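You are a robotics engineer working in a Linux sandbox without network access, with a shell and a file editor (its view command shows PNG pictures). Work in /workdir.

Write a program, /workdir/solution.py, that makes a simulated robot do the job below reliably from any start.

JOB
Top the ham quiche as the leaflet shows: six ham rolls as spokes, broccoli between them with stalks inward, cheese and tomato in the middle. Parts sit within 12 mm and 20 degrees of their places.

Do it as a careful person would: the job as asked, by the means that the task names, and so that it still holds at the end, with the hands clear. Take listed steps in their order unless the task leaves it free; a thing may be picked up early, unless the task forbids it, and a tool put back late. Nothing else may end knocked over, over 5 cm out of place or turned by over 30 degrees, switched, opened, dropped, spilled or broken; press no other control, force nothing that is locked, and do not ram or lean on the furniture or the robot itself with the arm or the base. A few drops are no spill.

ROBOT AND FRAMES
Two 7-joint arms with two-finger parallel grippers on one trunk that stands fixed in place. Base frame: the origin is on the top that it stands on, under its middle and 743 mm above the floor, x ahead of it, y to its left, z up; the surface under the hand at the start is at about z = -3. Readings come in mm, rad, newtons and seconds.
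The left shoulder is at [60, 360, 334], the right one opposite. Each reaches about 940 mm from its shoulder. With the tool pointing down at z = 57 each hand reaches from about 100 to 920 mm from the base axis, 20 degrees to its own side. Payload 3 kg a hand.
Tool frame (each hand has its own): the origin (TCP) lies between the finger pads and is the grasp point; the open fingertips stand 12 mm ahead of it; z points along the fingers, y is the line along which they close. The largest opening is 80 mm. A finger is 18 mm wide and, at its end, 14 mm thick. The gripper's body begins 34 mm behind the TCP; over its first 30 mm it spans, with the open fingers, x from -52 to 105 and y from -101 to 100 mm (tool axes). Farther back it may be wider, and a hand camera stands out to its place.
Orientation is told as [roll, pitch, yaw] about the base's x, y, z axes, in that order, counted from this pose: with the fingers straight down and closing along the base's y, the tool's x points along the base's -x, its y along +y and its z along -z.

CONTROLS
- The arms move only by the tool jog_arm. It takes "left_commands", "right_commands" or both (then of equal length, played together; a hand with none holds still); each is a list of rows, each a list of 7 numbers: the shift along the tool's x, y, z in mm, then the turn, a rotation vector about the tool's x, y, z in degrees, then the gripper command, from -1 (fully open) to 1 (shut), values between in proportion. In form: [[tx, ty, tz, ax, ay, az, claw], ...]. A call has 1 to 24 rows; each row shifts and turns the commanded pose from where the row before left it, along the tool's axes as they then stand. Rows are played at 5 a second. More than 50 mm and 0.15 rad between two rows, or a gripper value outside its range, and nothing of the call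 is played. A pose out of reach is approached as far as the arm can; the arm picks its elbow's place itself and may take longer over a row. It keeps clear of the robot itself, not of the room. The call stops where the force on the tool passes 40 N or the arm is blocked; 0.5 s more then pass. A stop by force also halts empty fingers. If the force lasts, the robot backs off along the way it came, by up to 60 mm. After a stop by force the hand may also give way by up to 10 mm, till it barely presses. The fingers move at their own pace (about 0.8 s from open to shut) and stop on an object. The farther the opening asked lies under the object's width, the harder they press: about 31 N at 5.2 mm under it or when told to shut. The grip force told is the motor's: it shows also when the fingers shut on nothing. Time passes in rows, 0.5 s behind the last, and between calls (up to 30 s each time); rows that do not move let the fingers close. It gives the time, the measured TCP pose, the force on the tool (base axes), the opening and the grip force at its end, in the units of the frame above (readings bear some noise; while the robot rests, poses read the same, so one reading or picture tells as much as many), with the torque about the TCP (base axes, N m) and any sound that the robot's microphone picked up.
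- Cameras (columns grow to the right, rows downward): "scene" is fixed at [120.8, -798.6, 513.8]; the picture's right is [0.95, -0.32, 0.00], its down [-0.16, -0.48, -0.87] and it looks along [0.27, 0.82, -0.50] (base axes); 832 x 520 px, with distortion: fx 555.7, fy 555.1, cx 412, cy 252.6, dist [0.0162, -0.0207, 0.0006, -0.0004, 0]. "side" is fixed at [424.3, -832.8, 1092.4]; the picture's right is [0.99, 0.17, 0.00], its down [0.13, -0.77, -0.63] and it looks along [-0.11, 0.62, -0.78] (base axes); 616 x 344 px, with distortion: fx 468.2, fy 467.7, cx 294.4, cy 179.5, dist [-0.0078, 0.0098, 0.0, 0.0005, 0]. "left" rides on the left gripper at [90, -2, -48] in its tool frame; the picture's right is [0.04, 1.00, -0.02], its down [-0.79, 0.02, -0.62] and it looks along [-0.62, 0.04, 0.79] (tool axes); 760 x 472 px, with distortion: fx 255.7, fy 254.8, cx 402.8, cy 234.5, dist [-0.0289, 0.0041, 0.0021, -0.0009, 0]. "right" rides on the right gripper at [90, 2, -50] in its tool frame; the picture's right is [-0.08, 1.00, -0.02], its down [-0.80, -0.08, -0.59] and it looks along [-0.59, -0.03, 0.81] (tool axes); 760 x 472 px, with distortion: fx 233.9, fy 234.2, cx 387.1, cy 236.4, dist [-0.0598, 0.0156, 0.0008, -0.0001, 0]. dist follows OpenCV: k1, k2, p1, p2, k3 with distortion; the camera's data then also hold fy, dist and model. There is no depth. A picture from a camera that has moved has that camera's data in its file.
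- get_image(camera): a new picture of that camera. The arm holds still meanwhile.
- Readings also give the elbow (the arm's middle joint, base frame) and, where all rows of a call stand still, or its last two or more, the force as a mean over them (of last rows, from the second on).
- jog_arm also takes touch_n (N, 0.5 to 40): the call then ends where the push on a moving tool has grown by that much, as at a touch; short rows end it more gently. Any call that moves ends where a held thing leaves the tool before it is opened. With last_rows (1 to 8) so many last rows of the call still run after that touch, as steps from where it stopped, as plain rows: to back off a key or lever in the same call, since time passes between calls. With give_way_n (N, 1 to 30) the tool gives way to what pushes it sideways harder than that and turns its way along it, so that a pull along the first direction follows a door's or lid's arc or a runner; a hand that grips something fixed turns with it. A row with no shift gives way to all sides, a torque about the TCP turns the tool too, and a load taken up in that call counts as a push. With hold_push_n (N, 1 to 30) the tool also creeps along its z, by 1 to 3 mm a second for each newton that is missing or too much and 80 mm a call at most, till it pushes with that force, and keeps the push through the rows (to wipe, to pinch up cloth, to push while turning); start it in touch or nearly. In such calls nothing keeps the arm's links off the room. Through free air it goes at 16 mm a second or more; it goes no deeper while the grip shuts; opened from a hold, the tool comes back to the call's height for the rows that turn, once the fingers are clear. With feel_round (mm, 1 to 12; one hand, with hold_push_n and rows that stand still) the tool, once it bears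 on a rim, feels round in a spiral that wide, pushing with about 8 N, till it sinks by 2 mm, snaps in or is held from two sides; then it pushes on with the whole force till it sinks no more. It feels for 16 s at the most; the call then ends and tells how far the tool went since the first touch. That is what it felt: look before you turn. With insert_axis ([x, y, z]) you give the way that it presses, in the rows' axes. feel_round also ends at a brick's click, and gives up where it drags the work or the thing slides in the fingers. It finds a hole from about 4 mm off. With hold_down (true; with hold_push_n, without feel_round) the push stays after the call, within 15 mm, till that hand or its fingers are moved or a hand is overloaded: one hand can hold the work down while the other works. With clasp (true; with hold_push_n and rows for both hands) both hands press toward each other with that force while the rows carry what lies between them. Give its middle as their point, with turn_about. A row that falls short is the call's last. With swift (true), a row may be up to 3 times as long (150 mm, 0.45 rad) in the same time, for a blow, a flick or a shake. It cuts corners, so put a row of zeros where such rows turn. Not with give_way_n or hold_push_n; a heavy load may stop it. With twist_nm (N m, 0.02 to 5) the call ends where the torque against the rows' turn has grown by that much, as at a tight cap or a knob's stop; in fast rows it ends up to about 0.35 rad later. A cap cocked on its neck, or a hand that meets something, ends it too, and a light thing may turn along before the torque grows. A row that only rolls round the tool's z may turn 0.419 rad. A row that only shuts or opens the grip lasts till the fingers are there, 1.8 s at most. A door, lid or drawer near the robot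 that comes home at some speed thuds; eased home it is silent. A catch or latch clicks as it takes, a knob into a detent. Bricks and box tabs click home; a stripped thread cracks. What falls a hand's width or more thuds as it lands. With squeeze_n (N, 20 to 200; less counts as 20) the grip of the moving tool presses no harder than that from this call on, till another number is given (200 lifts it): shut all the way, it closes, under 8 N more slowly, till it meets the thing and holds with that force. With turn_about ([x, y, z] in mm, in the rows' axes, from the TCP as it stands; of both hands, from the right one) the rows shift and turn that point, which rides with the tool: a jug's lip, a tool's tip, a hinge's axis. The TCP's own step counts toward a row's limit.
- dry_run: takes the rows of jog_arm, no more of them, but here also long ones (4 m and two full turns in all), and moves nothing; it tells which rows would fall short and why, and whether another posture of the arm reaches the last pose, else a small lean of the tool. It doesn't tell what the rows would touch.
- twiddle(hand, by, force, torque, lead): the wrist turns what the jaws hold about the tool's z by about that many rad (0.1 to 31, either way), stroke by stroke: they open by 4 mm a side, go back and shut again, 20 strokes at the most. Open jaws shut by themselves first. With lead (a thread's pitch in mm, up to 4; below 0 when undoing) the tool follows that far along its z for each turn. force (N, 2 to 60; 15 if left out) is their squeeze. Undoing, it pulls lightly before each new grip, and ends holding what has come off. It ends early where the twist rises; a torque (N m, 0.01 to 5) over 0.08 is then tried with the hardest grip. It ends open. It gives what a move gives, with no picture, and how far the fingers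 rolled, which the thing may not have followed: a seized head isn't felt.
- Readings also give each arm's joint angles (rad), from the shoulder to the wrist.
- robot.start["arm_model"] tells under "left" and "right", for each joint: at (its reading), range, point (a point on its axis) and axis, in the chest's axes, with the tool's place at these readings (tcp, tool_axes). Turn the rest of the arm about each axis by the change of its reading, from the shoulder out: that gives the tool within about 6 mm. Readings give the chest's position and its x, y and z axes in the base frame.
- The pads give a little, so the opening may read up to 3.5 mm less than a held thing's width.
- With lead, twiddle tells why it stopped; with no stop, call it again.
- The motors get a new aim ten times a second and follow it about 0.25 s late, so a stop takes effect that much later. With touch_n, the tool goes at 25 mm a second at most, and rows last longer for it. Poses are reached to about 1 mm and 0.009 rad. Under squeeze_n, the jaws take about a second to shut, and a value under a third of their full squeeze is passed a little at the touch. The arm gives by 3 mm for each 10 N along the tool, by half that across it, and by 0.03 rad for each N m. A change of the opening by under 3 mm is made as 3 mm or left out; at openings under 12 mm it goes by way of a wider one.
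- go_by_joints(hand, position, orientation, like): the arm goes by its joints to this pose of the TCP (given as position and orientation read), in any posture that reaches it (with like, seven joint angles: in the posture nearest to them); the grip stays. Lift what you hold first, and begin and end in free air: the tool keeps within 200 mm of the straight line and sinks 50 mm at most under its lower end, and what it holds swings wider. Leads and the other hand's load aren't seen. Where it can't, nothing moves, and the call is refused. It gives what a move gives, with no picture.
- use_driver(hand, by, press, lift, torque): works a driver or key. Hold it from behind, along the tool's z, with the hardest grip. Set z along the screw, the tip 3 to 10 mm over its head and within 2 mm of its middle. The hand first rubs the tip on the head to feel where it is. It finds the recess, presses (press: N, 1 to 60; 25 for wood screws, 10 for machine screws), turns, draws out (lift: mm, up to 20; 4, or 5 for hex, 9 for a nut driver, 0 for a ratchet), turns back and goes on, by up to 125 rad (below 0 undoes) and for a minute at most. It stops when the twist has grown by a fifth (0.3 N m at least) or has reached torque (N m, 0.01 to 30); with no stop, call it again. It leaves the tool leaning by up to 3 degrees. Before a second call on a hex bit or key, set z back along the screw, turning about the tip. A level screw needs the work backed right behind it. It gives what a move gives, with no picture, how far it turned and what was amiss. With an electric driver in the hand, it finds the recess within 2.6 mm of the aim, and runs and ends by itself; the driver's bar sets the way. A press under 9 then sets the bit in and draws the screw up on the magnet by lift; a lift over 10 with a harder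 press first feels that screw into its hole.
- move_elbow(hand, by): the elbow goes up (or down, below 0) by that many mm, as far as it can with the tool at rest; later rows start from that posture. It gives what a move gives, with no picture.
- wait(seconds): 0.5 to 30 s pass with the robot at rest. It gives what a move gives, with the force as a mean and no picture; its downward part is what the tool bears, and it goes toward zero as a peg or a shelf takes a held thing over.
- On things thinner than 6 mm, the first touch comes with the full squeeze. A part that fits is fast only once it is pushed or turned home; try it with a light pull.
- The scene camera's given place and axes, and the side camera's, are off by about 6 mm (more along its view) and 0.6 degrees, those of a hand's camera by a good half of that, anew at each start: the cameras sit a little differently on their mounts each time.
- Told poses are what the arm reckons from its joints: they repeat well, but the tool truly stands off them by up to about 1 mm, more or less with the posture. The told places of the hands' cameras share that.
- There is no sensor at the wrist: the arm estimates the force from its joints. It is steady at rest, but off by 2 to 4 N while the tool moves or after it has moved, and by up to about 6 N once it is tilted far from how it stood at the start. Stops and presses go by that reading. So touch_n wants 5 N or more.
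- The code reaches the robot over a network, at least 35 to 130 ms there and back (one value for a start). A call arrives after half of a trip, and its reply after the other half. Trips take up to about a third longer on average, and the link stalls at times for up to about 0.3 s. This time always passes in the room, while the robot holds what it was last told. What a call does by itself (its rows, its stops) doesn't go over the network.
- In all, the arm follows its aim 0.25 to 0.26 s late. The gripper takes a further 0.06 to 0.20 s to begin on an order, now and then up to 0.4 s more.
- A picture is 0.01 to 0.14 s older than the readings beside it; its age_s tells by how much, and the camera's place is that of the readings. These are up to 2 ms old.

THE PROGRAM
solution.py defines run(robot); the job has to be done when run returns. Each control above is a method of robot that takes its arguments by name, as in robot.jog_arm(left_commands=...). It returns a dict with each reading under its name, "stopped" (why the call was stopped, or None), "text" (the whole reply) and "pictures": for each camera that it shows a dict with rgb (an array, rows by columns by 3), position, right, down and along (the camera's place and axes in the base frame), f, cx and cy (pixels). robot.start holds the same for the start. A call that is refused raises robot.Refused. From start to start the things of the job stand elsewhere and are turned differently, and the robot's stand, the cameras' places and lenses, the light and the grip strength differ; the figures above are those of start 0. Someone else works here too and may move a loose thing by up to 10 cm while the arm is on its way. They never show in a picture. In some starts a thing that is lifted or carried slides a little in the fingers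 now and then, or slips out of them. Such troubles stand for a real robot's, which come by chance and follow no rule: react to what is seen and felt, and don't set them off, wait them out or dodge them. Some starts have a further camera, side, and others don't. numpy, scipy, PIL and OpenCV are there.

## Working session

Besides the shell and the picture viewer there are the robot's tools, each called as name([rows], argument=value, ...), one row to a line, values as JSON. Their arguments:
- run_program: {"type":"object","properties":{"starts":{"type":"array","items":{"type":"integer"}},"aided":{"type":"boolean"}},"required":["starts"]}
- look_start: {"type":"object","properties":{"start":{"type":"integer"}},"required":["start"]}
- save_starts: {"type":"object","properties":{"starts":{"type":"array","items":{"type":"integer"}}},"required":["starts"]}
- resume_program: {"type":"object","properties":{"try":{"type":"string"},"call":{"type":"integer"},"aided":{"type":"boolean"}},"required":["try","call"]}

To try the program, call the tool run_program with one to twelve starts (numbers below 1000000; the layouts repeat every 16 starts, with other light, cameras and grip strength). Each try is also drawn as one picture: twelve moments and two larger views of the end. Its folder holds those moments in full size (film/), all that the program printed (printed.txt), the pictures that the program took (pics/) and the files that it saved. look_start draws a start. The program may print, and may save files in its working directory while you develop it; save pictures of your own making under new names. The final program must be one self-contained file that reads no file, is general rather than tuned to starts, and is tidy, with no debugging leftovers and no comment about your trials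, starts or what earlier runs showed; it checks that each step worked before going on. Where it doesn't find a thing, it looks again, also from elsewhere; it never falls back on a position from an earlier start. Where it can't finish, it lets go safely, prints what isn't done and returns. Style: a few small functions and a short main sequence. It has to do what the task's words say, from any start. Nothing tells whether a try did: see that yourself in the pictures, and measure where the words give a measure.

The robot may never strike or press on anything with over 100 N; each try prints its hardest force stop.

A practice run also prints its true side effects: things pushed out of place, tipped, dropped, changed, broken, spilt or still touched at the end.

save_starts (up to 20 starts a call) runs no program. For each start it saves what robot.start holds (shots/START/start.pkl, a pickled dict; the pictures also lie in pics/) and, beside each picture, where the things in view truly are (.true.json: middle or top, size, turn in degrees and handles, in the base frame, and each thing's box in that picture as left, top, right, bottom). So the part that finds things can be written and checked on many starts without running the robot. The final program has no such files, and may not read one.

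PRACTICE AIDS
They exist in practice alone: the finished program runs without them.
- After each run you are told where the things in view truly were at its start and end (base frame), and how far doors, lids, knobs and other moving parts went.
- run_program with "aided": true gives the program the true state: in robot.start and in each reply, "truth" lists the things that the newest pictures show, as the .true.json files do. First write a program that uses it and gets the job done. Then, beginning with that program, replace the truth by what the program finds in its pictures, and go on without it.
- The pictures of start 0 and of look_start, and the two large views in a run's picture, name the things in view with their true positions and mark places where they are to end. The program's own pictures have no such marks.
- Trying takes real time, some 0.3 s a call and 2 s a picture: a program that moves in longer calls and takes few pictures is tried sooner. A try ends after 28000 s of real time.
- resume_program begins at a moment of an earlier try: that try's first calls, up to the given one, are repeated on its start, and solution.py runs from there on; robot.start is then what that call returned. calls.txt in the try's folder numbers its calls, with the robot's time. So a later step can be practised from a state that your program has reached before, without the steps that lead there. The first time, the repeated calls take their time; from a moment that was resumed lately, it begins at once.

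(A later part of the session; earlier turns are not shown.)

```bash
cd /workdir && ls && wc -l core.py && awk 'length>120' core.py | head && cat devtail.py && cat off.py
```

```text
a.png
above.png
b.png
bias.py
body_c.py
body_e.py
body_h.py
body_k.py
body_r.py
c1.py
c2.py
c3.py
core.py
core_021.py
core_024.py
core_040.py
core_048.py
core_052.py
core_059.py
devtail.py
droptail.py
dry.txt
dv.py
e1.pkl
e1.py
e2.py
e3.py
e4.py
e5.py
e6.py
e7.py
e8.py
e_a.py
ed.py
fl.py
gr.py
ham.npy
ham2.py
ham3.py
ham4.py
hamset.py
insp.pkl
insp_r.pkl
layouts.pkl
lg.sh
lib0.py
lib1.py
lib2.py
log.txt
lv.py
m0.png
m1.png
m2.png
m3.png
mc.py
mc_b.txt
mc_c.txt
mc_h.txt
mc_t.txt
mkresume.py
mont.py
off.py
pics
prep.py
q.py
q2.py
reach.pkl
rm.py
runs
see.py
shots
sl.sh
solution.py
start0
t1.py
t2.py
tr.py
tt2.py
tt_head.py
v1.png
zz.py
1065 core.py


# ======== development logging only ========
import pickle as _pk, time as _time, traceback as _tb
_log=open('log.txt','w'); _dry=open('dry.txt','w'); _SN={}; _D=[]; _S={'truth':None,'clock':0,'tag':'','dry':'every row','n':0}
def P(*a): print('%5.0f'%_S['clock'],*a,file=_log,flush=True)
def print_(*a): P('PRINT',*a)
def _r(x,n=1): return np.round(np.array(x,float),n).tolist()
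def _t(p): return '%s%s%.0f(%.2f)'%('B' if p.kind is BOARD else p.kind.name[0],str(_r(p.at)).replace(' ',''),p.yaw,p.score)
def _wrap(c,n,before=None,after=None):
    f=getattr(c,n)
    def g(*a,**k):
        if before: before(*a,**k)
        try: r=f(*a,**k)
        except Trouble as e:
            if not hasattr(e,'seen'): e.seen=1; P('TROUBLE in',n,str(e)[:70],(_r(a[1][-1],0),_r(a[0].pose,0),_r(a[0].read('joint angles'),2),a[0].reply['text'].split('elbow')[-1].split('\n')[1][:200]) if 'short' in str(e) else '')
            raise
        if after: after(r,*a,**k)
        return r
    setattr(c,n,g)
class _Robot:
    def __init__(s,r): s.r=r; s.start=r.start; s.Refused=r.Refused; s.dry=0; s.n=0
    def __getattr__(s,n):
        def call(**k):
            r=getattr(s.r,n)(**k); s.n+=1; _S['clock']=r.get('clock',_S['clock']) or _S['clock']; _S['n']=s.n
            if n=='dry_run':
                s.dry+=1; _S['dry']=r['text']
                if 'every row is in reach' not in r['text']: print(s.n,len(list(k.values())[0]),_S.get('way'),r['text'][:400].replace('\n',' '),file=_dry,flush=True)
            if n=='get_image':
                _S['truth']=r.get('truth'); p=dict(r['pictures'][k['camera']]); p['rgb']=cv2.imencode('.jpg',p['rgb'],[cv2.IMWRITE_JPEG_QUALITY,97,cv2.IMWRITE_JPEG_SAMPLING_FACTOR,cv2.IMWRITE_JPEG_SAMPLING_FACTOR_444])[1]
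                _D.append(dict(arm=k['camera'],tag=_S['tag'],pic=p,truth=_S['truth'],clock=_S['clock']))
            if n=='jog_arm' and 'sound' in r['text'].lower(): P('SOUND',[l for l in r['text'].split('\n') if 'sound' in l.lower()])
            return r
        return call
def _tag(t): return lambda *a,**k:_S.update(tag=t)
def _laid(r,sc,v):
    o=[]
    for p in sc.laid:
        q=min(sc.places(p.kind),key=lambda q:apart(q.at,p.at)); e=turned(p.at-q.at,-q.yaw)
        o.append('%s%.0f:%.1f,%.1f,%.0f(%.2f)'%(p.kind.name[0],q.yaw,e[0],e[1],wrap(p.yaw-q.yaw,p.kind.period),p.score))
    P('laid',_r(sc.middle[:2]),*o)
_wrap(Cook,'survey_pictures',_tag('survey'),lambda *a:_S.update(tag='calib')); _wrap(Cook,'inspect',_tag('inspect')); _wrap(Cook,'put',_tag('put'))
_wrap(Cook,'pick',lambda c,m:(_S.update(tag='pick'),P('MOVE call',_S['n'],c.arm.name,_t(m.part),tuple(m.hold.grip)[:2],tuple(_r(m.hold[1:])),'room %.1f'%m.pick_room,'->',_r(m.place,0),'room %.1f'%m.place_room)),
      lambda r,c,m:P('  grip',c.arm.opening,c.arm.read('grip_width'),c.arm.read('grip_force')))
_wrap(Scene,'find_laid',None,_laid)
_wrap(Scene,'find_loose',None,lambda r,sc,v,side:P('loose',side,*[_t(p) for p in list(sc.dishes.values())+sc.loose if p.at[1]*side>0]))
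_wrap(Arm,'lower',None,lambda r,a,pose,**k:P('  low',_r(pose),'err',_r(a.read('position')-pose[:3]),'F',_r(a.read('wrist_force')),'w',a.read('grip_width'),a.read('grip_force'),'J',_r(a.read('joint angles'))))
_wrap(Arm,'straighten',lambda a,p:_S.update(j=(_r(a.read('joint angles')),_S['clock'])),lambda r,a,p:P('  straight',*_S['j'],_r(a.read('joint angles')),a.reply['stopped'])); _wrap(Arm,'jog'); _wrap(Cook,'slide',lambda c,d,g:P('SLIDE call',_S['n'],_t(d),len(g),'goals',_r(g[:1])),lambda r,*a:P('slid',r))
_wrap(Cook,'set_up',None,lambda r,c:P('set up call',_S['n'],'table %.1f'%c.scene.table,'tall',len(c.scene.tall),[_r(a.mount) for a in c.arms]))
def _snap(c,*a):
    sc=c.scene; f=lambda L:[(p.kind.name,p.at.tolist(),float(p.yaw),float(p.score)) for p in L]
    _SN[_S.get('n',0)]=dict(dishes=f(sc.dishes.values()),loose=f(sc.loose),laid=f(sc.laid),phase=float(sc.phase),stands={k.name:_r(v) for k,v in c.stands.items()},glimpsed=f(sc.glimpsed),arm=c.arm.name,opening=c.arm.opening)
_wrap(Cook,'step',_snap)
_wrap(Cook,'untwist',lambda c:P('UNTWIST',c.arm.name,_r(c.arm.pose,0),'holds' if c.arm.holds() else '',_r(c.arm.read('joint angles')),_S['way'][2],_S['dry'][22:130]) if 'every row' not in _S['dry'] else None)
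def _lagged(r,a,poses,**k):
    e=np.degrees(Rotation.from_matrix((Rotation.from_euler('xyz',a.read('orientation')).as_matrix()*[-1,1,-1]).T@a.axes).magnitude())
    if e>2.5 or 'out of reach' in a.reply['text']: P('LAG %.1f'%e,len(poses),_r(a.read('position')-a.pose[:3]),[l[:150] for l in a.reply['text'].split('\n') if 'out of reach' in l])
_wrap(Arm,'jog',None,_lagged)
_wrap(Cook,'stroke',None,lambda r,c,a,t,s,e,**k:P('STROKE',r,a.name,_t(t),_r(s,0),_r(e[:2],0)))
_wrap(Scene,'take_levels',None,lambda r,sc,v:P('LEVELS',len(v),*[_t(p) for p in sc.astray()]))
_wrap(Arm,'reaches',lambda a,w:_S.update(way=(a.name,_r(w[min(8,len(w)-1)],0),_r(w[-1],0))))
_plan=Cook.plan
def plan(c,arm,part,targets,risk):
    d=arm.robot.dry; t=_time.process_time(); m=_plan(c,arm,part,targets,risk)
    if (not m and arm.robot.dry>d) or arm.robot.dry-d>4 or (m and risk>8): P('plan',arm.name,_t(part),len(targets),'targets risk',risk,bool(m),arm.robot.dry-d,'dry %.0fs'%(_time.process_time()-t),'' if m else _S['dry'][22:90])
    return m
Cook.plan=plan
_run=run; _init=Cook.__init__
def _keep(c,r): _init(c,r); _S['cook']=c
Cook.__init__=_keep
def run(robot):
    t=_time.time()
    try: _run(_Robot(robot))
    except Exception: P(_tb.format_exc()); raise
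    finally:
        c=_S['cook']; P('END real %.0fs cpu %.0fs'%(_time.time()-t,_time.process_time()))
        _pk.dump(dict(D=_D,mount={a.name:a.mount for a in c.arms},table=c.scene.table,tall=c.scene.tall,snaps=_SN),open('dev.pkl','wb'))
# offline planner check on step snapshots: python3 off.py run:call ...
import sys,pickle,time,numpy as np
from core import *
import core
K={k.name:k for k in ORDER+(QUICHE,PLATE,BOARD)}
f=lambda L:[Thing(K[n],np.array(a),y,q) for n,a,y,q in L]
class Rb:
    Refused=KeyError
    start={f'{n}_{k}':v for n in FEET for k,v in dict(position=[300,0,150],orientation=[0,0,0]).items()}
def reach(a,way):
    a.n+=1
    for p in way:
        if not a.may_reach(p): return False
        for ft in FEET.values():
            pts=p[:3]+np.array([[108,0,-34],[0,100,-40],[0,-100,-40]])@axes(p).T
            if (apart(pts,ft)<[84,100,100]).any(): return False
    return True
Arm.reaches=reach; Arm.n=0
Cook.use=lambda c,a:setattr(c,'arm',a)
Cook.pick=lambda c,m:print('  MOVE',c.arm.name,m.part.kind.name[0],m.part.at.round(),round(m.part.yaw),m.hold.grip[:2],m.hold[1:],'room %.1f bite %.1f'%(m.pick_room,bite(m.hold,m.part)),m.place.round().astype(int),end=' ')
Cook.put=Cook.let_go=Cook.travel=lambda *a:None
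Arm.lower=lambda a,p,**k:print('  SLIDE',a.name,p.round(),end=' '); Arm.move=lambda a,p,**k:k and print('to',p[:2].round(),end=' ')
def make(run,n):
    R=pickle.load(open(f'runs/{run}/dev.pkl','rb')); s=R['snaps'][n]
    c=Cook(Rb()); sc=c.scene; sc.table=R['table']; sc.tall=R['tall']; sc.dishes={d.kind:d for d in f(s['dishes'])}; sc.sighted=f(s['loose']); sc.laid=f(s['laid']); sc.glimpsed=f(s.get('glimpsed',[])); c.stands={K[k]:list(np.array(v)) for k,v in s.get('stands',{}).items()}
    c.arm=[a for a in c.arms if a.name==s['arm']][0]
    return c
def go(c):
    kind=next(k for k in ORDER if c.scene.open_places(k)); t=time.time()
    print(c.step(kind),'dry',sum(a.n for a in c.arms),'%.0fs'%(time.time()-t))
if __name__=='__main__':
  for a in sys.argv[1:]:
    run,*ns=a.split(':')
    for n in map(int,ns) if ns else pickle.load(open(f'runs/{run}/dev.pkl','rb'))['snaps']:
        print(run,n,end=''); go(make(run,n))
```

```bash
cd /workdir && sed -n 1,420p core.py
```

```text
"""Tops the ham quiche in the leaflet's order: cheese, florets, ham rolls, tomato.

Lengths are mm and angles degrees, in the base frame. A hand's pose is
[x, y, z, yaw, pitch], where pitch leans the hand about its closing line.
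"""
from collections import namedtuple
from contextlib import suppress
from dataclasses import dataclass, replace
from itertools import combinations, product

import cv2
import numpy as np
from numpy.linalg import norm
from scipy import ndimage
from scipy.optimize import least_squares
from scipy.spatial import cKDTree
from scipy.spatial.transform import Rotation


class Trouble(Exception):
    """A step did not go as planned."""


class OutOfReach(Trouble):
    """An arm fell short of a pose."""


# ---------------------------------------------------------------- geometry

def wrap(angle, period=360):
    return (angle + period / 2) % period - period / 2


def turned(points, yaw):
    cos, sin = np.cos(np.radians(yaw)), np.sin(np.radians(yaw))
    return np.asarray(points, float) @ [[cos, sin, 0], [-sin, cos, 0], [0, 0, 1]]


def apart(a, b):
    """Distance as seen from above."""
    return norm(np.asarray(a)[..., :2] - np.asarray(b)[..., :2], axis=-1)


def capped(vector, length):
    return vector / max(norm(vector) / length, 1)


def bearing(start, goal):
    return np.degrees(np.arctan2(goal[1] - start[1], goal[0] - start[0]))


def grid(middle, count, step):
    """A level square of points, count steps to each side of middle."""
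    x, y = np.mgrid[-count:count + 1, -count:count + 1] * step
    return np.dstack([x, y, 0 * x]) + np.asarray(middle, float)


def axes(pose):
    return Rotation.from_euler("yz", [pose[4], pose[3]], degrees=True).as_matrix() * [-1, 1, -1]


def standing(*rings):
    """A body round the z axis, from (radius, z)."""
    a = np.linspace(0, 2 * np.pi, 64, endpoint=False)
    return np.array([np.c_[r * np.cos(a), r * np.sin(a), z + 0 * a] for r, z in rings])


def lying(*rings):
    """A body round the x axis, from (x, half width, half height)."""
    a = np.linspace(0, 2 * np.pi, 24, endpoint=False)
    return np.array([np.c_[x + 0 * a, w * np.cos(a), h * np.sin(a)] for x, w, h in rings])


# ---------------------------------------------------------------- the things

# A pinch `along` the part's axis from its middle, with the hand turned from that axis.
Grip = namedtuple("Grip", "along turn width risk")


@dataclass(eq=False, repr=False)
class Kind:
    name: str
    shape: np.ndarray       # rings of points round its middle
    level: float            # height of its middle over what it lies on
    hue: tuple = (-200, 200)
    saturation: tuple = (-1, 2)
    brightness: tuple = (-1, 2)
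    speckle: float = 9      # the most that its surface shows
    grain: float = 0        # how much edges that cross its length count against a match
    least: float = .53      # the score that a match needs
    period: int = 1         # the turn after which it looks the same
    grips: list = ()
    squeeze: float = 0      # the jaws are asked to close this far under its width; 0 if it bears their shutting
    count: int = 1
    radius: float = 0       # of its places on the quiche
    azimuth: float = 0      # of the first of them


@dataclass(eq=False)
class Thing:
    kind: Kind
    at: np.ndarray
    yaw: float = 0
    score: float = 0

    def spot(self, along):
        return self.at + turned([along, 0, 0], self.yaw)

    def surface(self):
        rings = self.kind.shape
        return self.at + turned(np.linspace(rings[:-1], rings[1:], 30 // len(rings)), self.yaw).reshape(-1, 3)

    def near(self, other, distance, angle):
        return apart(self.at, other.at) < distance and abs(wrap(self.yaw - other.yaw, self.kind.period)) < angle


def of(kind, things):
    return [thing for thing in things if thing.kind is kind]


def round_grips(width):
    return [Grip(0, turn, width, 0) for turn in range(0, 180, 15)]


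STALK = Grip(-12, 0, 9.2, 30)
CHEESE = Kind("cheese round", standing((21, -5.5), (21, 5.5)), 6.5,
              saturation=(-1, .3), brightness=(.35, 2), least=.57, grips=round_grips(42.2), squeeze=3.2)
TOMATO = Kind("tomato half", standing((15, -8.5), (14.5, -3), (11, 3.5), (4, 8.5)), 8.5,
              hue=(-11, 21), saturation=(.62, 2), grips=round_grips(29), squeeze=5)
FLORET = Kind("broccoli floret", lying((-19.5, 4.5, 4.5), (-7, 4.5, 4.5), (0, 8, 6), (4, 12.5, 8), (9, 13.7, 8.5),
                                       (15, 11, 7), (19.5, 4, 3)) - [0, 0, 1.5], 8.5,
              hue=(52, 118), saturation=(.3, 2), brightness=(-1, .9), period=360, count=6, radius=59.5,
              grips=[Grip(5.5, 0, 26.7, 0), Grip(5.5, 10, 26.7, 2), Grip(5.5, -10, 26.7, 2), Grip(0, 90, 38.5, 3),
                     Grip(8, 30, 25.5, 10), Grip(8, -30, 25.5, 10), STALK])
HAM = Kind("ham roll", lying((-26, 8.7, 8), (26, 8.7, 8)), 8,
           hue=(-50, 24), saturation=(.03, .65), speckle=.075, grain=.7, least=.58,
           period=180, count=6, radius=54, azimuth=30,
           grips=[Grip(0, 0, 18.5, 0), Grip(10, 0, 18.5, 2), Grip(-10, 0, 18.5, 2), Grip(0, 90, 51, 14)], squeeze=3.2)
QUICHE = Kind("quiche", standing((84.5, 0), (84.5, 0)), 22.5, hue=(-55, 15), saturation=(.15, 2))
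TIN_RIM = Kind("rim of the tin", standing((116, 0), (116, 0)), 41.5, least=.5)
PLATE = Kind("plate", standing((135.5, 0), (135.5, 0)), 24, hue=(162, 212), saturation=(.35, 2), least=.38)
BOARD = Kind("board", np.array([[(130, 95, z), (-130, 95, z), (-130, -95, z), (130, -95, z)] for z in (-5, 5)]), 5,
             hue=(93, 177), saturation=(.1, 2), least=.42, period=180)
ORDER = CHEESE, FLORET, HAM, TOMATO

FILLING = 26.5                                                      # its height over the table
PROFILES = {QUICHE: ([86, 88, 95, 98, 118], [FILLING, 28.5, 43.5, 47, 47]),  # radii, heights
            PLATE: ([95, 101, 112, 136], [4, 10, 25, 25])}
OUTSET = {FLORET: 3.5, HAM: 2}  # they go this much farther out, to leave room for the fingers and the cheese
LEEWAY = 43                     # a dish may be left this far from where it stood
DISH = {CHEESE: BOARD, FLORET: PLATE, HAM: BOARD, TOMATO: BOARD}


# ---------------------------------------------------------------- seeing

CLEAR_ROWS = 300    # the fingers show in the rows below


def slopes(image):
    return cv2.Sobel(image, cv2.CV_32F, 1, 0, scale=1 / 8) + 1j * cv2.Sobel(image, cv2.CV_32F, 0, 1, scale=1 / 8)


def features(rgb, kind):
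    """For each pixel its edge (direction as a doubled angle, and strength) and how well its colour suits kind."""
    rgb = cv2.GaussianBlur(rgb.astype(np.float32), (0, 0), .8)
    slope = slopes(np.log(rgb + 15))
    edge, strength = (slope ** 2).sum(2), (abs(slope) ** 2).sum(2)
    speckle = np.sqrt(abs(ndimage.gaussian_filter(strength, 1.2) - abs(ndimage.gaussian_filter(edge, 1.2))))
    edge /= strength + .004
    hue, saturation, brightness = cv2.split(cv2.cvtColor(rgb / 255, cv2.COLOR_RGB2HSV))
    margins = [(np.ptp(kind.hue) / 2 - abs(wrap(hue - np.mean(kind.hue)))) / 100, kind.speckle - speckle,
               saturation - kind.saturation[0], kind.saturation[1] - saturation,
               brightness - kind.brightness[0], kind.brightness[1] - brightness]
    colour = np.clip(.5 + 10 * np.min(margins, 0), 0, 1)
    return np.dstack([edge.real, edge.imag, abs(edge), colour]).astype(np.float32)


def template(kind, yaw, slant, count, step):
    """Weights for features() that score 1 on a perfect outline of kind, seen at a slant."""
    rings = turned(kind.shape, yaw)
    rings = (rings[..., :2] - rings[..., 2:] * slant)[..., ::-1] / step + count
    rings = np.int32(np.round((3 * rings + 1) * 16))
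    inside = np.zeros((6 * count + 3,) * 2, np.float32)
    for pair in zip(rings, rings[1:]):
        cv2.fillConvexPoly(inside, cv2.convexHull(np.vstack(pair)), 1, shift=4)
    inside = cv2.resize(inside, (2 * count + 1,) * 2, interpolation=cv2.INTER_AREA)
    outside = cv2.dilate(inside, np.ones((7, 7))) - inside
    edge = slopes(cv2.GaussianBlur(inside, (0, 0), .6)) ** 2
    core = cv2.erode(inside, np.ones((3, 3)))
    grain = kind.grain * core / core.sum()
    edge = edge / abs(edge).sum() + grain * np.exp(-2j * np.radians(yaw))
    colour = inside / inside.sum() - .6 * outside / outside.sum()
    return np.dstack([edge.real, edge.imag, -grain, colour]).astype(np.float32) / 2


class View:
    """A picture of a hand camera, whose told place and axes are put right by `mount`."""

    def __init__(self, picture, mount):
        self.rgb, self.dist = picture["rgb"], np.array(picture["dist"], float)
        self.lens = np.array([[picture["f"], 0, picture["cx"]], [0, picture["fy"], picture["cy"]], [0, 0, 1]])
        told = np.array([picture["right"], picture["down"], picture["along"]]).T
        self.eye = picture["position"] + told @ mount[:3]
        self.axes = told @ Rotation.from_rotvec(mount[3:], degrees=True).as_matrix()

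    def pixels(self, points):
        ray = (points - self.eye) @ self.axes
        flat = ray[..., :2] / np.maximum(ray[..., 2:], 1)
        r2 = np.minimum((flat ** 2).sum(-1, keepdims=True), 5)
        (k1, k2), skew = self.dist[:2], self.dist[[3, 2]]
        flat = flat * (1 + k1 * r2 + k2 * r2 ** 2 + 2 * flat @ skew[:, None]) + r2 * skew
        return np.float32(flat * self.lens.diagonal()[:2] + self.lens[:2, 2])

    def slant(self, point):
        return (self.eye - point)[:2] / (self.eye - point)[2]

    def sees(self, point):
        column, row = self.pixels(point)
        return 25 < column < self.rgb.shape[1] - 25 and 15 < row < CLEAR_ROWS and norm(self.slant(point)) < 1.2

    def features(self, points, kind):
        return features(cv2.remap(self.rgb, self.pixels(points), None, cv2.INTER_LINEAR), kind)

    def matches(self, kind, middle, reach, step, least=-1):
        """What looks like kind within reach of middle and level with it, the best first."""
        size = int((norm(kind.shape, axis=2).max() + 6) / step) + 4
        points = grid(middle, reach // step + size, step)
        seen, points = self.features(points, kind), points[size:-size, size:-size]
        yaws = np.arange(0, kind.period, 4 if kind is BOARD else 6 * step)
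        scores = np.array([cv2.matchTemplate(seen, template(kind, yaw, self.slant(middle), size, step), cv2.TM_CCORR)
                           for yaw in yaws])
        best, found = scores.max(0), []
        for i, j in np.argwhere((best == ndimage.maximum_filter(best, 30 // step)) & (best > least)):
            rows, columns = slice(max(i - 3, 0), i + 4), slice(max(j - 3, 0), j + 4)
            yaw = yaws[scores[:, i, j].argmax()]
            turns = wrap(yaws - yaw, kind.period)
            weights = np.exp((scores[:, rows, columns] - best[i, j]) / .03) * (abs(turns) < 20)[:, None, None]
            weights = weights / weights.sum(dtype=float)
            found.append(Thing(kind, np.tensordot(weights.sum(0), points[rows, columns]),
                               yaw + weights.sum((1, 2)) @ turns, best[i, j]))
        return sorted(found, key=lambda thing: -thing.score)

    def refit(self, thing):
        return self.matches(thing.kind, thing.at, 18, 1)[0]


def distinct(things):
    """Of things that share a spot, the best."""
    kept = []
    for thing in sorted(things, key=lambda thing: -thing.score):
        if all(apart(thing.at, other.at) > 16 for other in kept):
            kept.append(thing)
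    return kept


def triangulate(views, guess, least):
    """The guess, fitted in the views most nearly above it. It scores 0 unless two of them agree."""
    views = sorted((view for view in views if view.sees(guess.at)), key=lambda view: norm(view.slant(guess.at)))
    fits = sorted(((view, view.refit(guess)) for view in views[:4]), key=lambda pair: -pair[1].score)
    fits = [(view, fit) for view, fit in fits[:3] if fit.score > least]
    if len(fits) < 2:
        return replace(guess, score=0)
    lines = np.vstack([np.c_[np.eye(2), -view.slant(fit.at)] for view, fit in fits] + [[0, 0, .05]])
    shifts = np.concatenate([(fit.at - guess.at)[:2] for _, fit in fits] + [[0]])
    shift = np.linalg.lstsq(lines, shifts, rcond=None)[0]
    agreed = abs(lines @ shift - shifts).max() < 4 and -15 < shift[2] < 25
    best, second = fits[0][1], fits[1][1]
    return replace(best, at=guess.at + shift, score=agreed * (best.score + second.score) / 2)


def shared_spots(pictures):
    """Rows of: the numbers of two pictures and, in each camera's axes, the ray to a spot that both show."""
    sift, found, rows = cv2.SIFT_create(2000, contrastThreshold=.015), [], []
    for view in (View(picture, np.zeros(6)) for picture in pictures):
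        spots, looks = sift.detectAndCompute(view.rgb[:CLEAR_ROWS], None)
        flat = cv2.undistortPoints(cv2.KeyPoint_convert(spots) - .25, view.lens, view.dist)[:, 0]
        found.append((np.c_[flat, np.ones(len(flat))], looks))
    for (i, (rays_i, looks_i)), (j, (rays_j, looks_j)) in combinations(enumerate(found), 2):
        rows += [(i, j, *rays_i[a.queryIdx], *rays_j[a.trainIdx])
                 for a, b in cv2.BFMatcher().knnMatch(looks_i, looks_j, k=2) if a.distance < .7 * b.distance]
    return np.array(rows)


def calibrate(pictures):
    """The camera mount that makes the rays to shared spots meet, and the points where they do."""
    def meet(mount):
        views = [View(picture, mount) for picture in pictures]
        eyes, turns = np.array([view.eye for view in views]), np.array([view.axes for view in views])
        i, j = spots[:, :2].astype(int).T
        a, b = np.einsum("nij,nj->ni", turns[i], spots[:, 2:5]), np.einsum("nij,nj->ni", turns[j], spots[:, 5:])
        across, way = np.cross(a, b), eyes[j] - eyes[i]
        points = eyes[i] + a * ((np.cross(way, b) * across).sum(1) / (across ** 2).sum(1))[:, None]
        depth = norm(points - eyes[i], axis=1) + norm(points - eyes[j], axis=1)
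        return (way * across).sum(1) / norm(across, axis=1) * 500 / depth, points

    spots = shared_spots(pictures)
    miss, points = meet(np.zeros(6))
    spots = spots[(abs(miss) < 15) & (points[:, 2] > -60) & (points[:, 2] < 280)]
    mount = least_squares(lambda mount: np.r_[meet(mount)[0], mount / [3, 3, 3, .3, .3, .3]],
                          np.zeros(6), loss="soft_l1", f_scale=.3).x
    miss, points = meet(mount)
    return mount, points[abs(miss) < 1]


# ---------------------------------------------------------------- the arms

FEET = {"left": (60, 360), "right": (60, -360)}
MOST_ROWS = 24
# The hand as boxes in tool axes, each reaching back from its z.
FINGER = (9.5, 14.5, 12.5), (11, 21, -8), (11, 28, -17)                # half width, thickness, z
BODY = ((-17, 17, 101, -34), (-33, 33, 104, -50), (-52, 0, 18, -45),   # x from, x to, half of y, z
        (0, 108, 22, -34), (-60, 60, 60, -110))


def room(pose, opening, points):
    """How far the nearest of the points is from the hand."""
    x, y, z = ((points - pose[:3]) @ axes(pose)).T
    out = abs(y) - opening / 2
    boxes = [(abs(x) - half, -out, out - thick, z - end) for half, thick, end in FINGER]
    boxes += [(low - x, x - high, abs(y) - half, z - end) for low, high, half, end in BODY]
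    return np.max(boxes, axis=1).min(initial=30)


class Arm:
    def __init__(self, robot, name):
        self.robot, self.name, self.reply = robot, name, robot.start
        self.foot, self.side = FEET[name], np.sign(FEET[name][1])
        self.ready = np.array([350, 330 * self.side, 390, 0, 5.])
        self.parked = np.array([230, 650 * self.side, 400, 60 * self.side, 0.])
        self.home = np.array([330, -10 * self.side, 175, 0, 0.])    # here the upper arm stands upright
        self.opening, self.mount = 80, np.zeros(6)
        self.tried = []     # the holds tried since one last worked
        self.adopt_reading()

    def read(self, what):
        return np.array(self.reply[f"{self.name}_{what}"])

    def adopt_reading(self):
        roll, pitch, yaw = self.read("orientation")
        self.pose = self.unwound([*self.read("position"), np.degrees(yaw), np.degrees(pitch)])
        self.axes = Rotation.from_euler("xyz", [roll, pitch, yaw]).as_matrix() * [-1, 1, -1]

    def twist(self, pose):
        """How far the wrist is turned from the middle of its range."""
        return wrap(pose[3] - bearing(self.foot, pose) + 45 * self.side)

    def unwound(self, pose):
        return np.array([*pose[:3], bearing(self.foot, pose) - 45 * self.side + self.twist(pose), pose[4]])

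    def may_reach(self, pose):
        x, y, z = (pose[:3] - [*self.foot, 334]) @ axes(pose)
        shoulder_to_wrist = np.hypot(np.hypot(x, y) - 88, z - 207)
        return 214 < shoulder_to_wrist < 712 and abs(self.twist(pose)) + abs(pose[4]) < 150

    def rows(self, poses, most_shift=np.inf, most_turn=np.inf):
        """The rows through the poses, and the tool's axes after them. What a row may not do is left to the next."""
        rows, place, frame = [], self.pose[:3], self.axes
        for pose in poses:
            shift = capped((pose[:3] - place) @ frame, most_shift)
            turn = capped(Rotation.from_matrix(frame.T @ axes(pose)).as_rotvec(degrees=True), most_turn)
            rows.append(np.r_[shift, turn, 1 - self.opening / 40].tolist())
            place, frame = place + frame @ shift, frame @ Rotation.from_rotvec(turn, degrees=True).as_matrix()
        return {f"{self.name}_commands": rows}, frame

    def steps(self, way, step=45):
        """The way in poses a row apart, with two more at its end for the arm to settle."""
        poses = [self.pose]
        for goal in map(self.unwound, way):
            change = goal - poses[-1]
            count = int(np.ceil(max(norm(change[:3]) / step, norm(change[3:]) / 7.5)))
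            poses += list(np.linspace(poses[-1], goal, count + 1)[1:])
        return poses[1:] + poses[-1:] * 2

    def reaches(self, way):
        rows, _ = self.rows([stretch[-1] for stretch in np.array_split(way, min(len(way), MOST_ROWS))])
        return "every row is in reach" in self.robot.dry_run(**rows)["text"]

    def jog(self, poses, **options):
        rows, frame = self.rows(poses, 49, 8.4)
        self.reply = self.robot.jog_arm(**rows, **options)
        self.adopt_reading()
        if self.reply["stopped"]:
            raise Trouble(self.reply["stopped"].split(";")[0])
        if norm((self.pose - poses[-1])[:3]) > 12 or Rotation.from_matrix(self.axes.T @ frame).magnitude() > .1:
            raise OutOfReach(f"the {self.name} arm fell short")
        if "out of reach" not in self.reply["text"]:
            self.pose, self.axes = poses[-1], frame     # the next rows start from here, though the arm may lag

    def move(self, *way, step=45, **options):
        poses = self.steps(way, step)
        for first in range(0, len(poses), MOST_ROWS):
            self.jog(poses[first:first + MOST_ROWS], **options)

    def straighten(self, pose):
        """Goes to pose by the joints, into the posture that has the elbow on top."""
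        heading = np.radians(bearing(self.foot, pose)) * self.side
        self.reply = self.robot.go_by_joints(hand=self.name, position=pose[:3].tolist(),
                                             orientation=np.radians([0, pose[4], pose[3]]).tolist(),
                                             like=[-heading, 0, 0, 2.5, 0, 1, -heading])
        self.adopt_reading()

    def lower(self, pose, slack):
        """Goes down to pose, or to a light touch at most slack above it."""
        back = self.pose[:3] - pose[:3]
        self.move(pose + np.r_[28 * back / norm(back), 0, 0])
        lag = np.r_[self.pose[:3] - self.read("position"), 0, 0]
        try:
            self.move(pose + lag, step=2, touch_n=7)
        except Trouble:
            if self.pose[2] > pose[2] + slack:
                raise

    def set_jaws(self, opening, **options):
        self.opening = float(np.clip(opening, 0, 80))
        self.jog([self.pose], **options)

    def holds(self):
        return self.read("grip_width") > 3 and self.read("grip_force") > 1.5

    def pinch(self, width, squeeze):
```

```bash
cd /workdir && sed -n 420,760p core.py
```

```text
    def pinch(self, width, squeeze):
        """A soft part is held by the opening alone, as it would not bear even the lowest squeeze_n."""
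        self.set_jaws(width - squeeze if squeeze else 0, squeeze_n=200 if squeeze else 20)

    def picture(self):
        return self.robot.get_image(camera=self.name)["pictures"][self.name]

    def look(self):
        return View(self.picture(), self.mount)

    def views(self, pictures):
        return [View(picture, self.mount) for picture in pictures]

    def tour(self, poses):
        """Pictures from those of the poses that are in reach."""
        pictures = []
        for pose in map(self.unwound, poses):
            if self.reaches(np.linspace(self.pose, pose, 8)):
                self.move(pose)
                pictures.append(self.picture())
        return pictures


# ---------------------------------------------------------------- what lies where

class Scene:
    def __init__(self):
        self.table = 0.
        self.dishes = {}                # the quiche, the plate and the board
        self.laid = []                  # parts on the quiche
        self.sighted = []               # what looks like a part elsewhere
        self.glimpsed = []              # what may be a floret half under the plate
        self.tall = np.zeros((0, 3))    # points on the leaflet and other tall things
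        self.phase = 0.                 # how the pattern is turned

    @property
    def middle(self):
        return self.dishes[QUICHE].at

    @property
    def loose(self):
        """The likeliest of the sighted parts, as many as the quiche lacks."""
        sighted = sorted(self.sighted, key=lambda part: (self.may_be_print(part), -part.score))
        return [part for kind in ORDER for part in of(kind, sighted)[:kind.count - len(of(kind, self.laid))]]

    def ground(self, points, dishes=None):
        """Height of the table, the dishes and the robot's feet at these points."""
        heights = [140. * (apart(points, foot) < 72) for foot in FEET.values()]
        for dish in dishes or self.dishes.values():
            if dish.kind is BOARD:
                heights.append(10. * (abs(turned(points - dish.at, -dish.yaw))[..., :2] < [130, 95]).all(-1))
            else:
                heights.append(np.interp(apart(points, dish.at), *PROFILES[dish.kind], right=0))
        return self.table + np.max(heights, 0)

    def obstacles(self, middle, part=None):
        """Points of everything round middle but the part."""
        points = np.vstack([grid(middle, 25, 2).reshape(-1, 3), grid(middle, 25, 8).reshape(-1, 3)])
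        points[:, 2] = self.ground(points)
        walls = [points - [0, 0, depth] for depth in (0, 10, 20, 35, 60, 90, 120)]
        parts = [other.surface() + [0, 0, 2.5] for other in self.loose + self.laid if other is not part]
        points = np.vstack(walls + parts)
        return points[points[:, 2] > self.table]

    def sites(self, targets, part):
        """Each of the part's targets with the obstacles round it."""
        return [(target, self.obstacles(target.at, part)) for target in targets]

    def covered(self, part):
        """Whether it lies under the rim of a dish."""
        return self.ground(part.surface()).max() > part.at[2] + 14

    def take_heights(self, clouds):
        """Finds the table's height and the tall things from the points that each camera saw."""
        self.table = np.mean([np.median(cloud[apart(cloud, self.middle) < 70, 2]) for cloud in clouds]) + 1 - FILLING
        points = np.vstack(clouds)
        tall = points[(points[:, 2] > 60) & (points[:, 0] > 150) & (self.ground(points) == self.table)]
        self.tall = tall[cKDTree(tall).query_ball_point(tall, 30, return_length=True) > 10]

    def take_stock(self, views, side):
        self.find_dishes(views, side)
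        self.find_loose(views, side)

    def find_dishes(self, views, side):
        for kind in QUICHE, PLATE, BOARD:
            found = [(dish, view) for view in views
                     for dish in view.matches(kind, [300, view.eye[1], self.table + kind.level], 240, 4, kind.least)
                     if view.sees(dish.at)]
            if found:
                dish, view = max(found, key=lambda pair: pair[0].score - .2 * norm(pair[1].slant(pair[0].at)))
                dish, known = view.matches(kind, dish.at, 12, 2)[0], self.dishes.get(kind)
                if not known or dish.score > known.score - (.15 if dish.at[1] * side > 0 else -.15):
                    self.dishes[kind] = dish

    def find_loose(self, views, side):
        """Finds the parts that lie on one side of the table."""
        found = []
        for kind in ORDER:
            guesses = distinct(guess for view in views
                               for guess in view.matches(kind, [*view.eye[:2], self.table + 13], 300, 2, .4)
                               if apart(guess.at, self.middle) > 105 and guess.at[1] * side > -30)
            found += [triangulate(views, guess, .85 * kind.least) for guess in guesses[:kind.count + 10]]
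            if kind is FLORET:
                self.glimpsed = guesses + [guess for guess in self.glimpsed if guess.at[1] * side < 0]
        found = [part for part in found if part.score > part.kind.least and (apart(self.tall, part.at) > 40).all()]
        for part in found:
            part.at[2] = self.footing(part) + part.kind.level
        self.sighted = distinct(found + [part for part in self.sighted if part.at[1] * side < 0])

    def footing(self, part):
        """The height of what the part lies on: another part, or the ground nearest to where it seems to be."""
        floor, under, seen = self.ground(part.surface()), self.ground(part.at), part.at[2] - part.kind.level
        if seen > floor.max() + 10:
            return seen - 3
        return np.clip(seen, under if seen > under - 5 else floor.min(), floor.max())

    def may_be_print(self, part):
        """The plate's printed fruit can pass for anything but a floret."""
        return part.kind is not FLORET and PLATE in self.dishes and apart(part.at, self.dishes[PLATE].at) < 135

    def find_outline(self, view, outline, reach):
        return view.matches(outline, [*self.middle[:2], self.table + outline.level], reach, 2)[0]

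    def check_quiche(self, view):
        if all(apart(self.find_outline(view, outline, 60).at, self.middle) > 10 for outline in (TIN_RIM, QUICHE)):
            raise Trouble("the quiche is not where it was")

    def follow_quiche(self, view):
        """The tin's rim places the quiche more surely than a survey, which gets its say only if the rim is lost."""
        quiche, rim = self.dishes[QUICHE], self.find_outline(view, TIN_RIM, 110)
        moved, quiche.score = apart(rim.at, quiche.at) > 10, 0
        if rim.score > TIN_RIM.least or not moved:
            quiche.at[:2], quiche.score = rim.at[:2], 1
        if moved:
            raise Trouble("the quiche is not where it was")

    def find_laid(self, view):
        self.follow_quiche(view)
        self.laid = []
        for kind in ORDER:
            guesses = view.matches(kind, [*self.middle[:2], self.places(kind)[0].at[2]], 128, 1, .3)
            fits = [view.refit(guess) for guess in guesses if apart(guess.at, self.middle) < 126]
            on_filling = .33 if kind is HAM else .45    # ham has the filling's colour
            self.laid += distinct(part for part in fits if part.score > kind.least
                                  or (part.score > on_filling and apart(part.at, self.middle) < 78))[:kind.count]
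        self.follow_turn()

    def follow_turn(self):
        """Turns the pattern along if the laid parts show that the quiche was turned."""
        turns = [wrap(bearing(self.middle, part.at) - part.kind.azimuth - self.phase, 60)
                 for part in self.laid if part.kind.radius]
        common = np.exp(6j * np.radians(turns)).sum()
        if abs(common) > max(1.8, .7 * len(turns)) and abs(np.angle(common, deg=True)) > 6 * 6:
            self.phase += np.angle(common, deg=True) / 6

    def places(self, kind, farther=0):
        height = self.table + FILLING + kind.level + (2 * CHEESE.level if kind is TOMATO else 0)
        yaws = self.phase + kind.azimuth + 60 * np.arange(kind.count)
        return [Thing(kind, turned([kind.radius + farther, 0, 0], yaw) + [*self.middle[:2], height], yaw)
                for yaw in yaws]

    def sits(self, part, place):
        """Until the ham comes there is room to correct a part, so the limits are tighter."""
        limits = (11, 18) if of(HAM, self.laid) else (8.5 if part.kind.radius else 5.5, 11)
        return part.kind is place.kind and part.near(place, *limits) and part.at[2] < place.at[2] + 8

    def open_places(self, kind):
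        """Where parts of kind are still to be put. A place that a raised part hides may be filled, so it waits."""
        aims = [aim for aim, place in zip(self.places(kind, OUTSET.get(kind, 0)), self.places(kind))
                if not any(self.sits(part, place) for part in self.laid)]
        return [aim for aim in aims
                if not any(apart(part.at, aim.at) < 35 and part.at[2] > aim.at[2] + 4 for part in self.laid)] or aims

    def astray(self):
        return [part for part in self.laid if not any(self.sits(part, place) for place in self.places(part.kind))]

    def take_levels(self, views):
        """A part that went astray may lie on the crust or on another part, or only seem to be on the quiche."""
        for part in self.astray():
            lowest = self.table + FILLING + part.kind.level
            guess = replace(part, at=part.at + (lowest + 10 - part.at[2]) * np.r_[views[0].slant(part.at), 1])
            fit = triangulate(views, guess, .35)
            if fit.score and abs(fit.at[2] - part.at[2]) > 4:
                part.at = np.r_[fit.at[:2], max(fit.at[2] - 2, lowest)]
            elif not fit.score and apart(part.at, self.middle) > 90:
                self.laid.remove(part)

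    def spare(self, kind):
        """The parts of kind that lie badly on the quiche, or else those off it, the hardest to reach first."""
        return (of(kind, self.astray())
                or sorted(of(kind, self.loose), key=lambda part: apart(part.at, list(FEET.values())).min()))

    def resting_spots(self, part):
        """Free, flat spots for the part on its dish."""
        others, spots = [other.at for other in self.loose if other is not part], []
        for dish in of(DISH[part.kind], self.dishes.values()):
            for point in grid(dish.at, 3, 30).reshape(-1, 3):
                floor = self.ground(grid(point, 1, 28))
                if floor.min() == floor.max() > self.table and all(apart(point, at) > 50 for at in others):
                    at = np.array([*point[:2], floor.max() + part.kind.level])
                    spots += [Thing(part.kind, at, yaw) for yaw in range(0, part.kind.period, 30)]
        return [spot for spot in spots if not spot.near(part, 40, 45)]

    def wanted_near(self, dish, kind, stand):
        """Spots beside the dish, or under the rim as it first stood, where a part of kind lies or may be hidden."""
        parts = of(kind, self.loose)
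        if any(self.table < self.ground(part.at, [dish]) < part.at[2] for part in parts):
            return []   # what lies on the dish comes first
        spots = [part.at for part in parts if apart(part.at, dish.at) < 230]
        if kind is FLORET and len(parts + of(kind, self.laid)) < kind.count:
            spots += [guess.at for guess in self.glimpsed if 112 < apart(guess.at, dish.at) < 175][:2]
            spots += [stand + turned([125, 0, 0], yaw) for yaw in range(0, 360, 45)]
        return spots

    def slide_goals(self, dish, kind, stands):
        """Where the dish may go to leave such spots barer than it has so far, the best first."""
        others = [other for other in self.dishes.values() if other is not dish]
        beside = [part.surface() for part in self.loose if DISH[part.kind] is not dish.kind]
        in_the_way = np.vstack([self.tall, *beside])
        spots, found = self.wanted_near(dish, kind, stands[0]), []
        distances, turn = ((LEEWAY, 60, 70, 80), 10) if dish.kind is PLATE else ((LEEWAY,), 90)
        for distance, yaw in product(distances, range(0, 360, turn)):
            goal = stands[0] + turned([distance, 0, 0], dish.yaw + yaw)
            gains = [max(apart(spot, goal) - apart(spot, stands).max(), 0) for spot in spots]
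            if (max(gains, default=0) > 10 and np.sum(apart(in_the_way, goal) < 165) < 3
                    and self.ground(replace(dish, at=goal).surface(), others).max() == self.table):
                found.append((distance, -sum(gains) - apart(goal, self.middle) / 10, goal))
        return [goal for *_, goal in sorted(found, key=lambda entry: entry[:2])]

    def above(self, pose):
        """The pose at carrying height: straight up or, where the arms' feet leave no room, back along the fingers."""
        up = -axes(pose)[:, 2] if pose[0] < FEET["left"][0] else np.array([0, 0, 1])
        return pose + np.r_[up / up[2] * max(self.table + 90 - pose[2], 0), 0, 0]

    def route(self, arm, start, goal):
        """A way to above goal: the hand turns upright in a lane between the robot and the leaflet."""
        start, goal = arm.unwound(self.above(start)), arm.unwound(self.above(goal))
        lane = np.linspace(start, goal, 6) * [1, 1, 1, 1, 0]
        round_foot = arm.foot[0] + np.sqrt(np.maximum(305 ** 2 - (lane[:, 1] - arm.foot[1]) ** 2, 0))
        lane[:, 0] = np.maximum(round_foot, np.clip(self.middle[0], 275, 350))
        return [start, *lane, goal]

    def approach(self, arm, start, goal):
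        """The route, and on down to goal."""
        *way, above = self.route(arm, start, goal)
        return [*way, *np.linspace(above, arm.unwound(goal), 5)]

    def allows(self, arm, pose):
        """Whether the pose may be in reach and keeps off the leaflet and what stands behind it."""
        wrist = pose[:3] - 300 * axes(pose)[:, 2]
        return (arm.may_reach(pose) and arm.may_reach(self.above(pose))
                and wrist[0] < max(self.middle[0] + 200, pose[0] + 1)
                and room(pose, 80, self.tall[apart(self.tall, pose) < 300]) > 15)


# ---------------------------------------------------------------- choosing a hold

Hold = namedtuple("Hold", "grip flip pitch lift ahead")     # the fingertips' lift, and their shift across the pinch
Move = namedtuple("Move", "part hold pick_room place place_room")
PITCHES = 0, 10, 20, -15, 30, 40, 48, 53


def hand_pose(hold, part):
    """Where the hand is when it has this hold on the part."""
    yaw, lean = part.yaw + hold.grip.turn + hold.flip, np.radians(hold.pitch)
    height = hold.lift - part.kind.level + 12.6 * np.cos(lean) + 9 * abs(np.sin(lean))
    return np.array([*(part.spot(hold.grip.along) + turned([hold.ahead, 0, height], yaw)), yaw, hold.pitch])


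def bite(hold, part):
    """How far inside the edge of the pads the pinched spot lies."""
    pose = hand_pose(hold, part)
    x, _, z = (part.spot(hold.grip.along) - pose[:3]) @ axes(pose)
    return min(9 - abs(x), 12.5 - z)


def room_for(hold, part, obstacles):
    tips = part.at[2] - part.kind.level + hold.lift
    return room(hand_pose(hold, part), hold.grip.width, obstacles[obstacles[:, 2] > tips - 1])


def holds(scene, arm, part, most_risk):
    """The holds for which there is room, each with that room, the least risky first."""
    obstacles, found = scene.obstacles(part.at, part), []
    least_room = -2 if part in scene.laid else 1.5
    overhang = part.at[2] - part.kind.level - scene.ground(part.surface()).min()
    lifts = [5] if part.kind is HAM else np.arange(5, 2 - np.clip(overhang, 0, 8), -2.5)
    for hold in map(Hold._make, product(part.kind.grips, (0, 180), PITCHES, lifts, (0, 3, -3, 6, -6))):
        pose, depth = hand_pose(hold, part), bite(hold, part)
        if depth > 1.3 and scene.allows(arm, pose) and (free := room_for(hold, part, obstacles)) > least_room:
            step = np.ptp(scene.ground(pose[:3] + np.outer([-.5, .5], hold.grip.width * axes(pose)[:, 1])))
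            repeats = sum(3 * (old.grip == hold.grip) + (old[1:3] == hold[1:3]) for old in arm.tried)
            awkward = abs(hold.pitch) / 15 + abs(hold.ahead) / 8 + abs(arm.twist(pose)) / 200
            found.append((hold.grip.risk + awkward + 8 / depth + step / 2 + 40 / (free + 3) + repeats, hold, free))
    return [(hold, free) for risk, hold, free in sorted(found) if risk < most_risk]


def set_downs(scene, arm, hold, sites):
    """The hand's poses that put the held part on one of the sites, each with its room, the best first.

    Where the fingers do not fit between the neighbours, they stay just above them.
    """
    found = []
    for target, obstacles in sites:
        for turn in range(0, 360, max(target.kind.period, 30)):
            if not scene.allows(arm, hand_pose(hold, replace(target, yaw=target.yaw + turn))):
                continue
            for height in 1, 4, 7, 10, 13, 15:
                goal = replace(target, at=target.at + [0, 0, height], yaw=target.yaw + turn)
                if (free := room_for(hold, goal, obstacles)) > 3:
                    pose = hand_pose(hold, goal)
                    awkward = (abs(arm.twist(pose)) + 2 * apart(goal.at, scene.middle)) / 100
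                    found.append((15 / free + height / 2 + awkward - 5 * target.score, pose, free))
                    break
    return [(pose, free) for _, pose, free in sorted(found, key=lambda entry: entry[0])]


def stopovers(scene, arms, part):
    """The resting spots. The more upright an arm can take the part on from one to an open place, the more it scores."""
    sites, spots = scene.sites(scene.open_places(part.kind), part), scene.resting_spots(part)
    for score, pitch in enumerate((40, 20, 0), 1):
        plain = [Hold(grip, flip, pitch, 5, 0) for grip in part.kind.grips if not grip.risk for flip in (0, 180)]
        onward = [(arm, hold) for arm, hold in product(arms, plain) if set_downs(scene, arm, hold, sites)]
        for spot in spots:
            if any(scene.allows(arm, hand_pose(hold, spot)) for arm, hold in onward):
                spot.score = score
    return spots


def pushes(scene, arm, dish, goal):
    """The hand's first and last poses that slide a dish to goal: the plate from inside, the board from behind."""
    way = bearing(dish.at, goal)
    out, height = (90, 27) if dish.kind is PLATE else (turned(dish.surface() - dish.at, -way)[:, 0].min() - 11, 17)
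    for pitch, flip in product((0, 15, 30), (0, 180)):
        start, end = (np.array([*(at + turned([out - gap, 0, 0], way))[:2], scene.table + height, way + flip, pitch])
                      for at, gap in ((dish.at, 14), (goal, 0)))
        if scene.allows(arm, start) and scene.allows(arm, end) and room(start, 24, scene.obstacles(start[:3])) > 1.5:
            yield start, end


def nudges(scene, arm, part):
```

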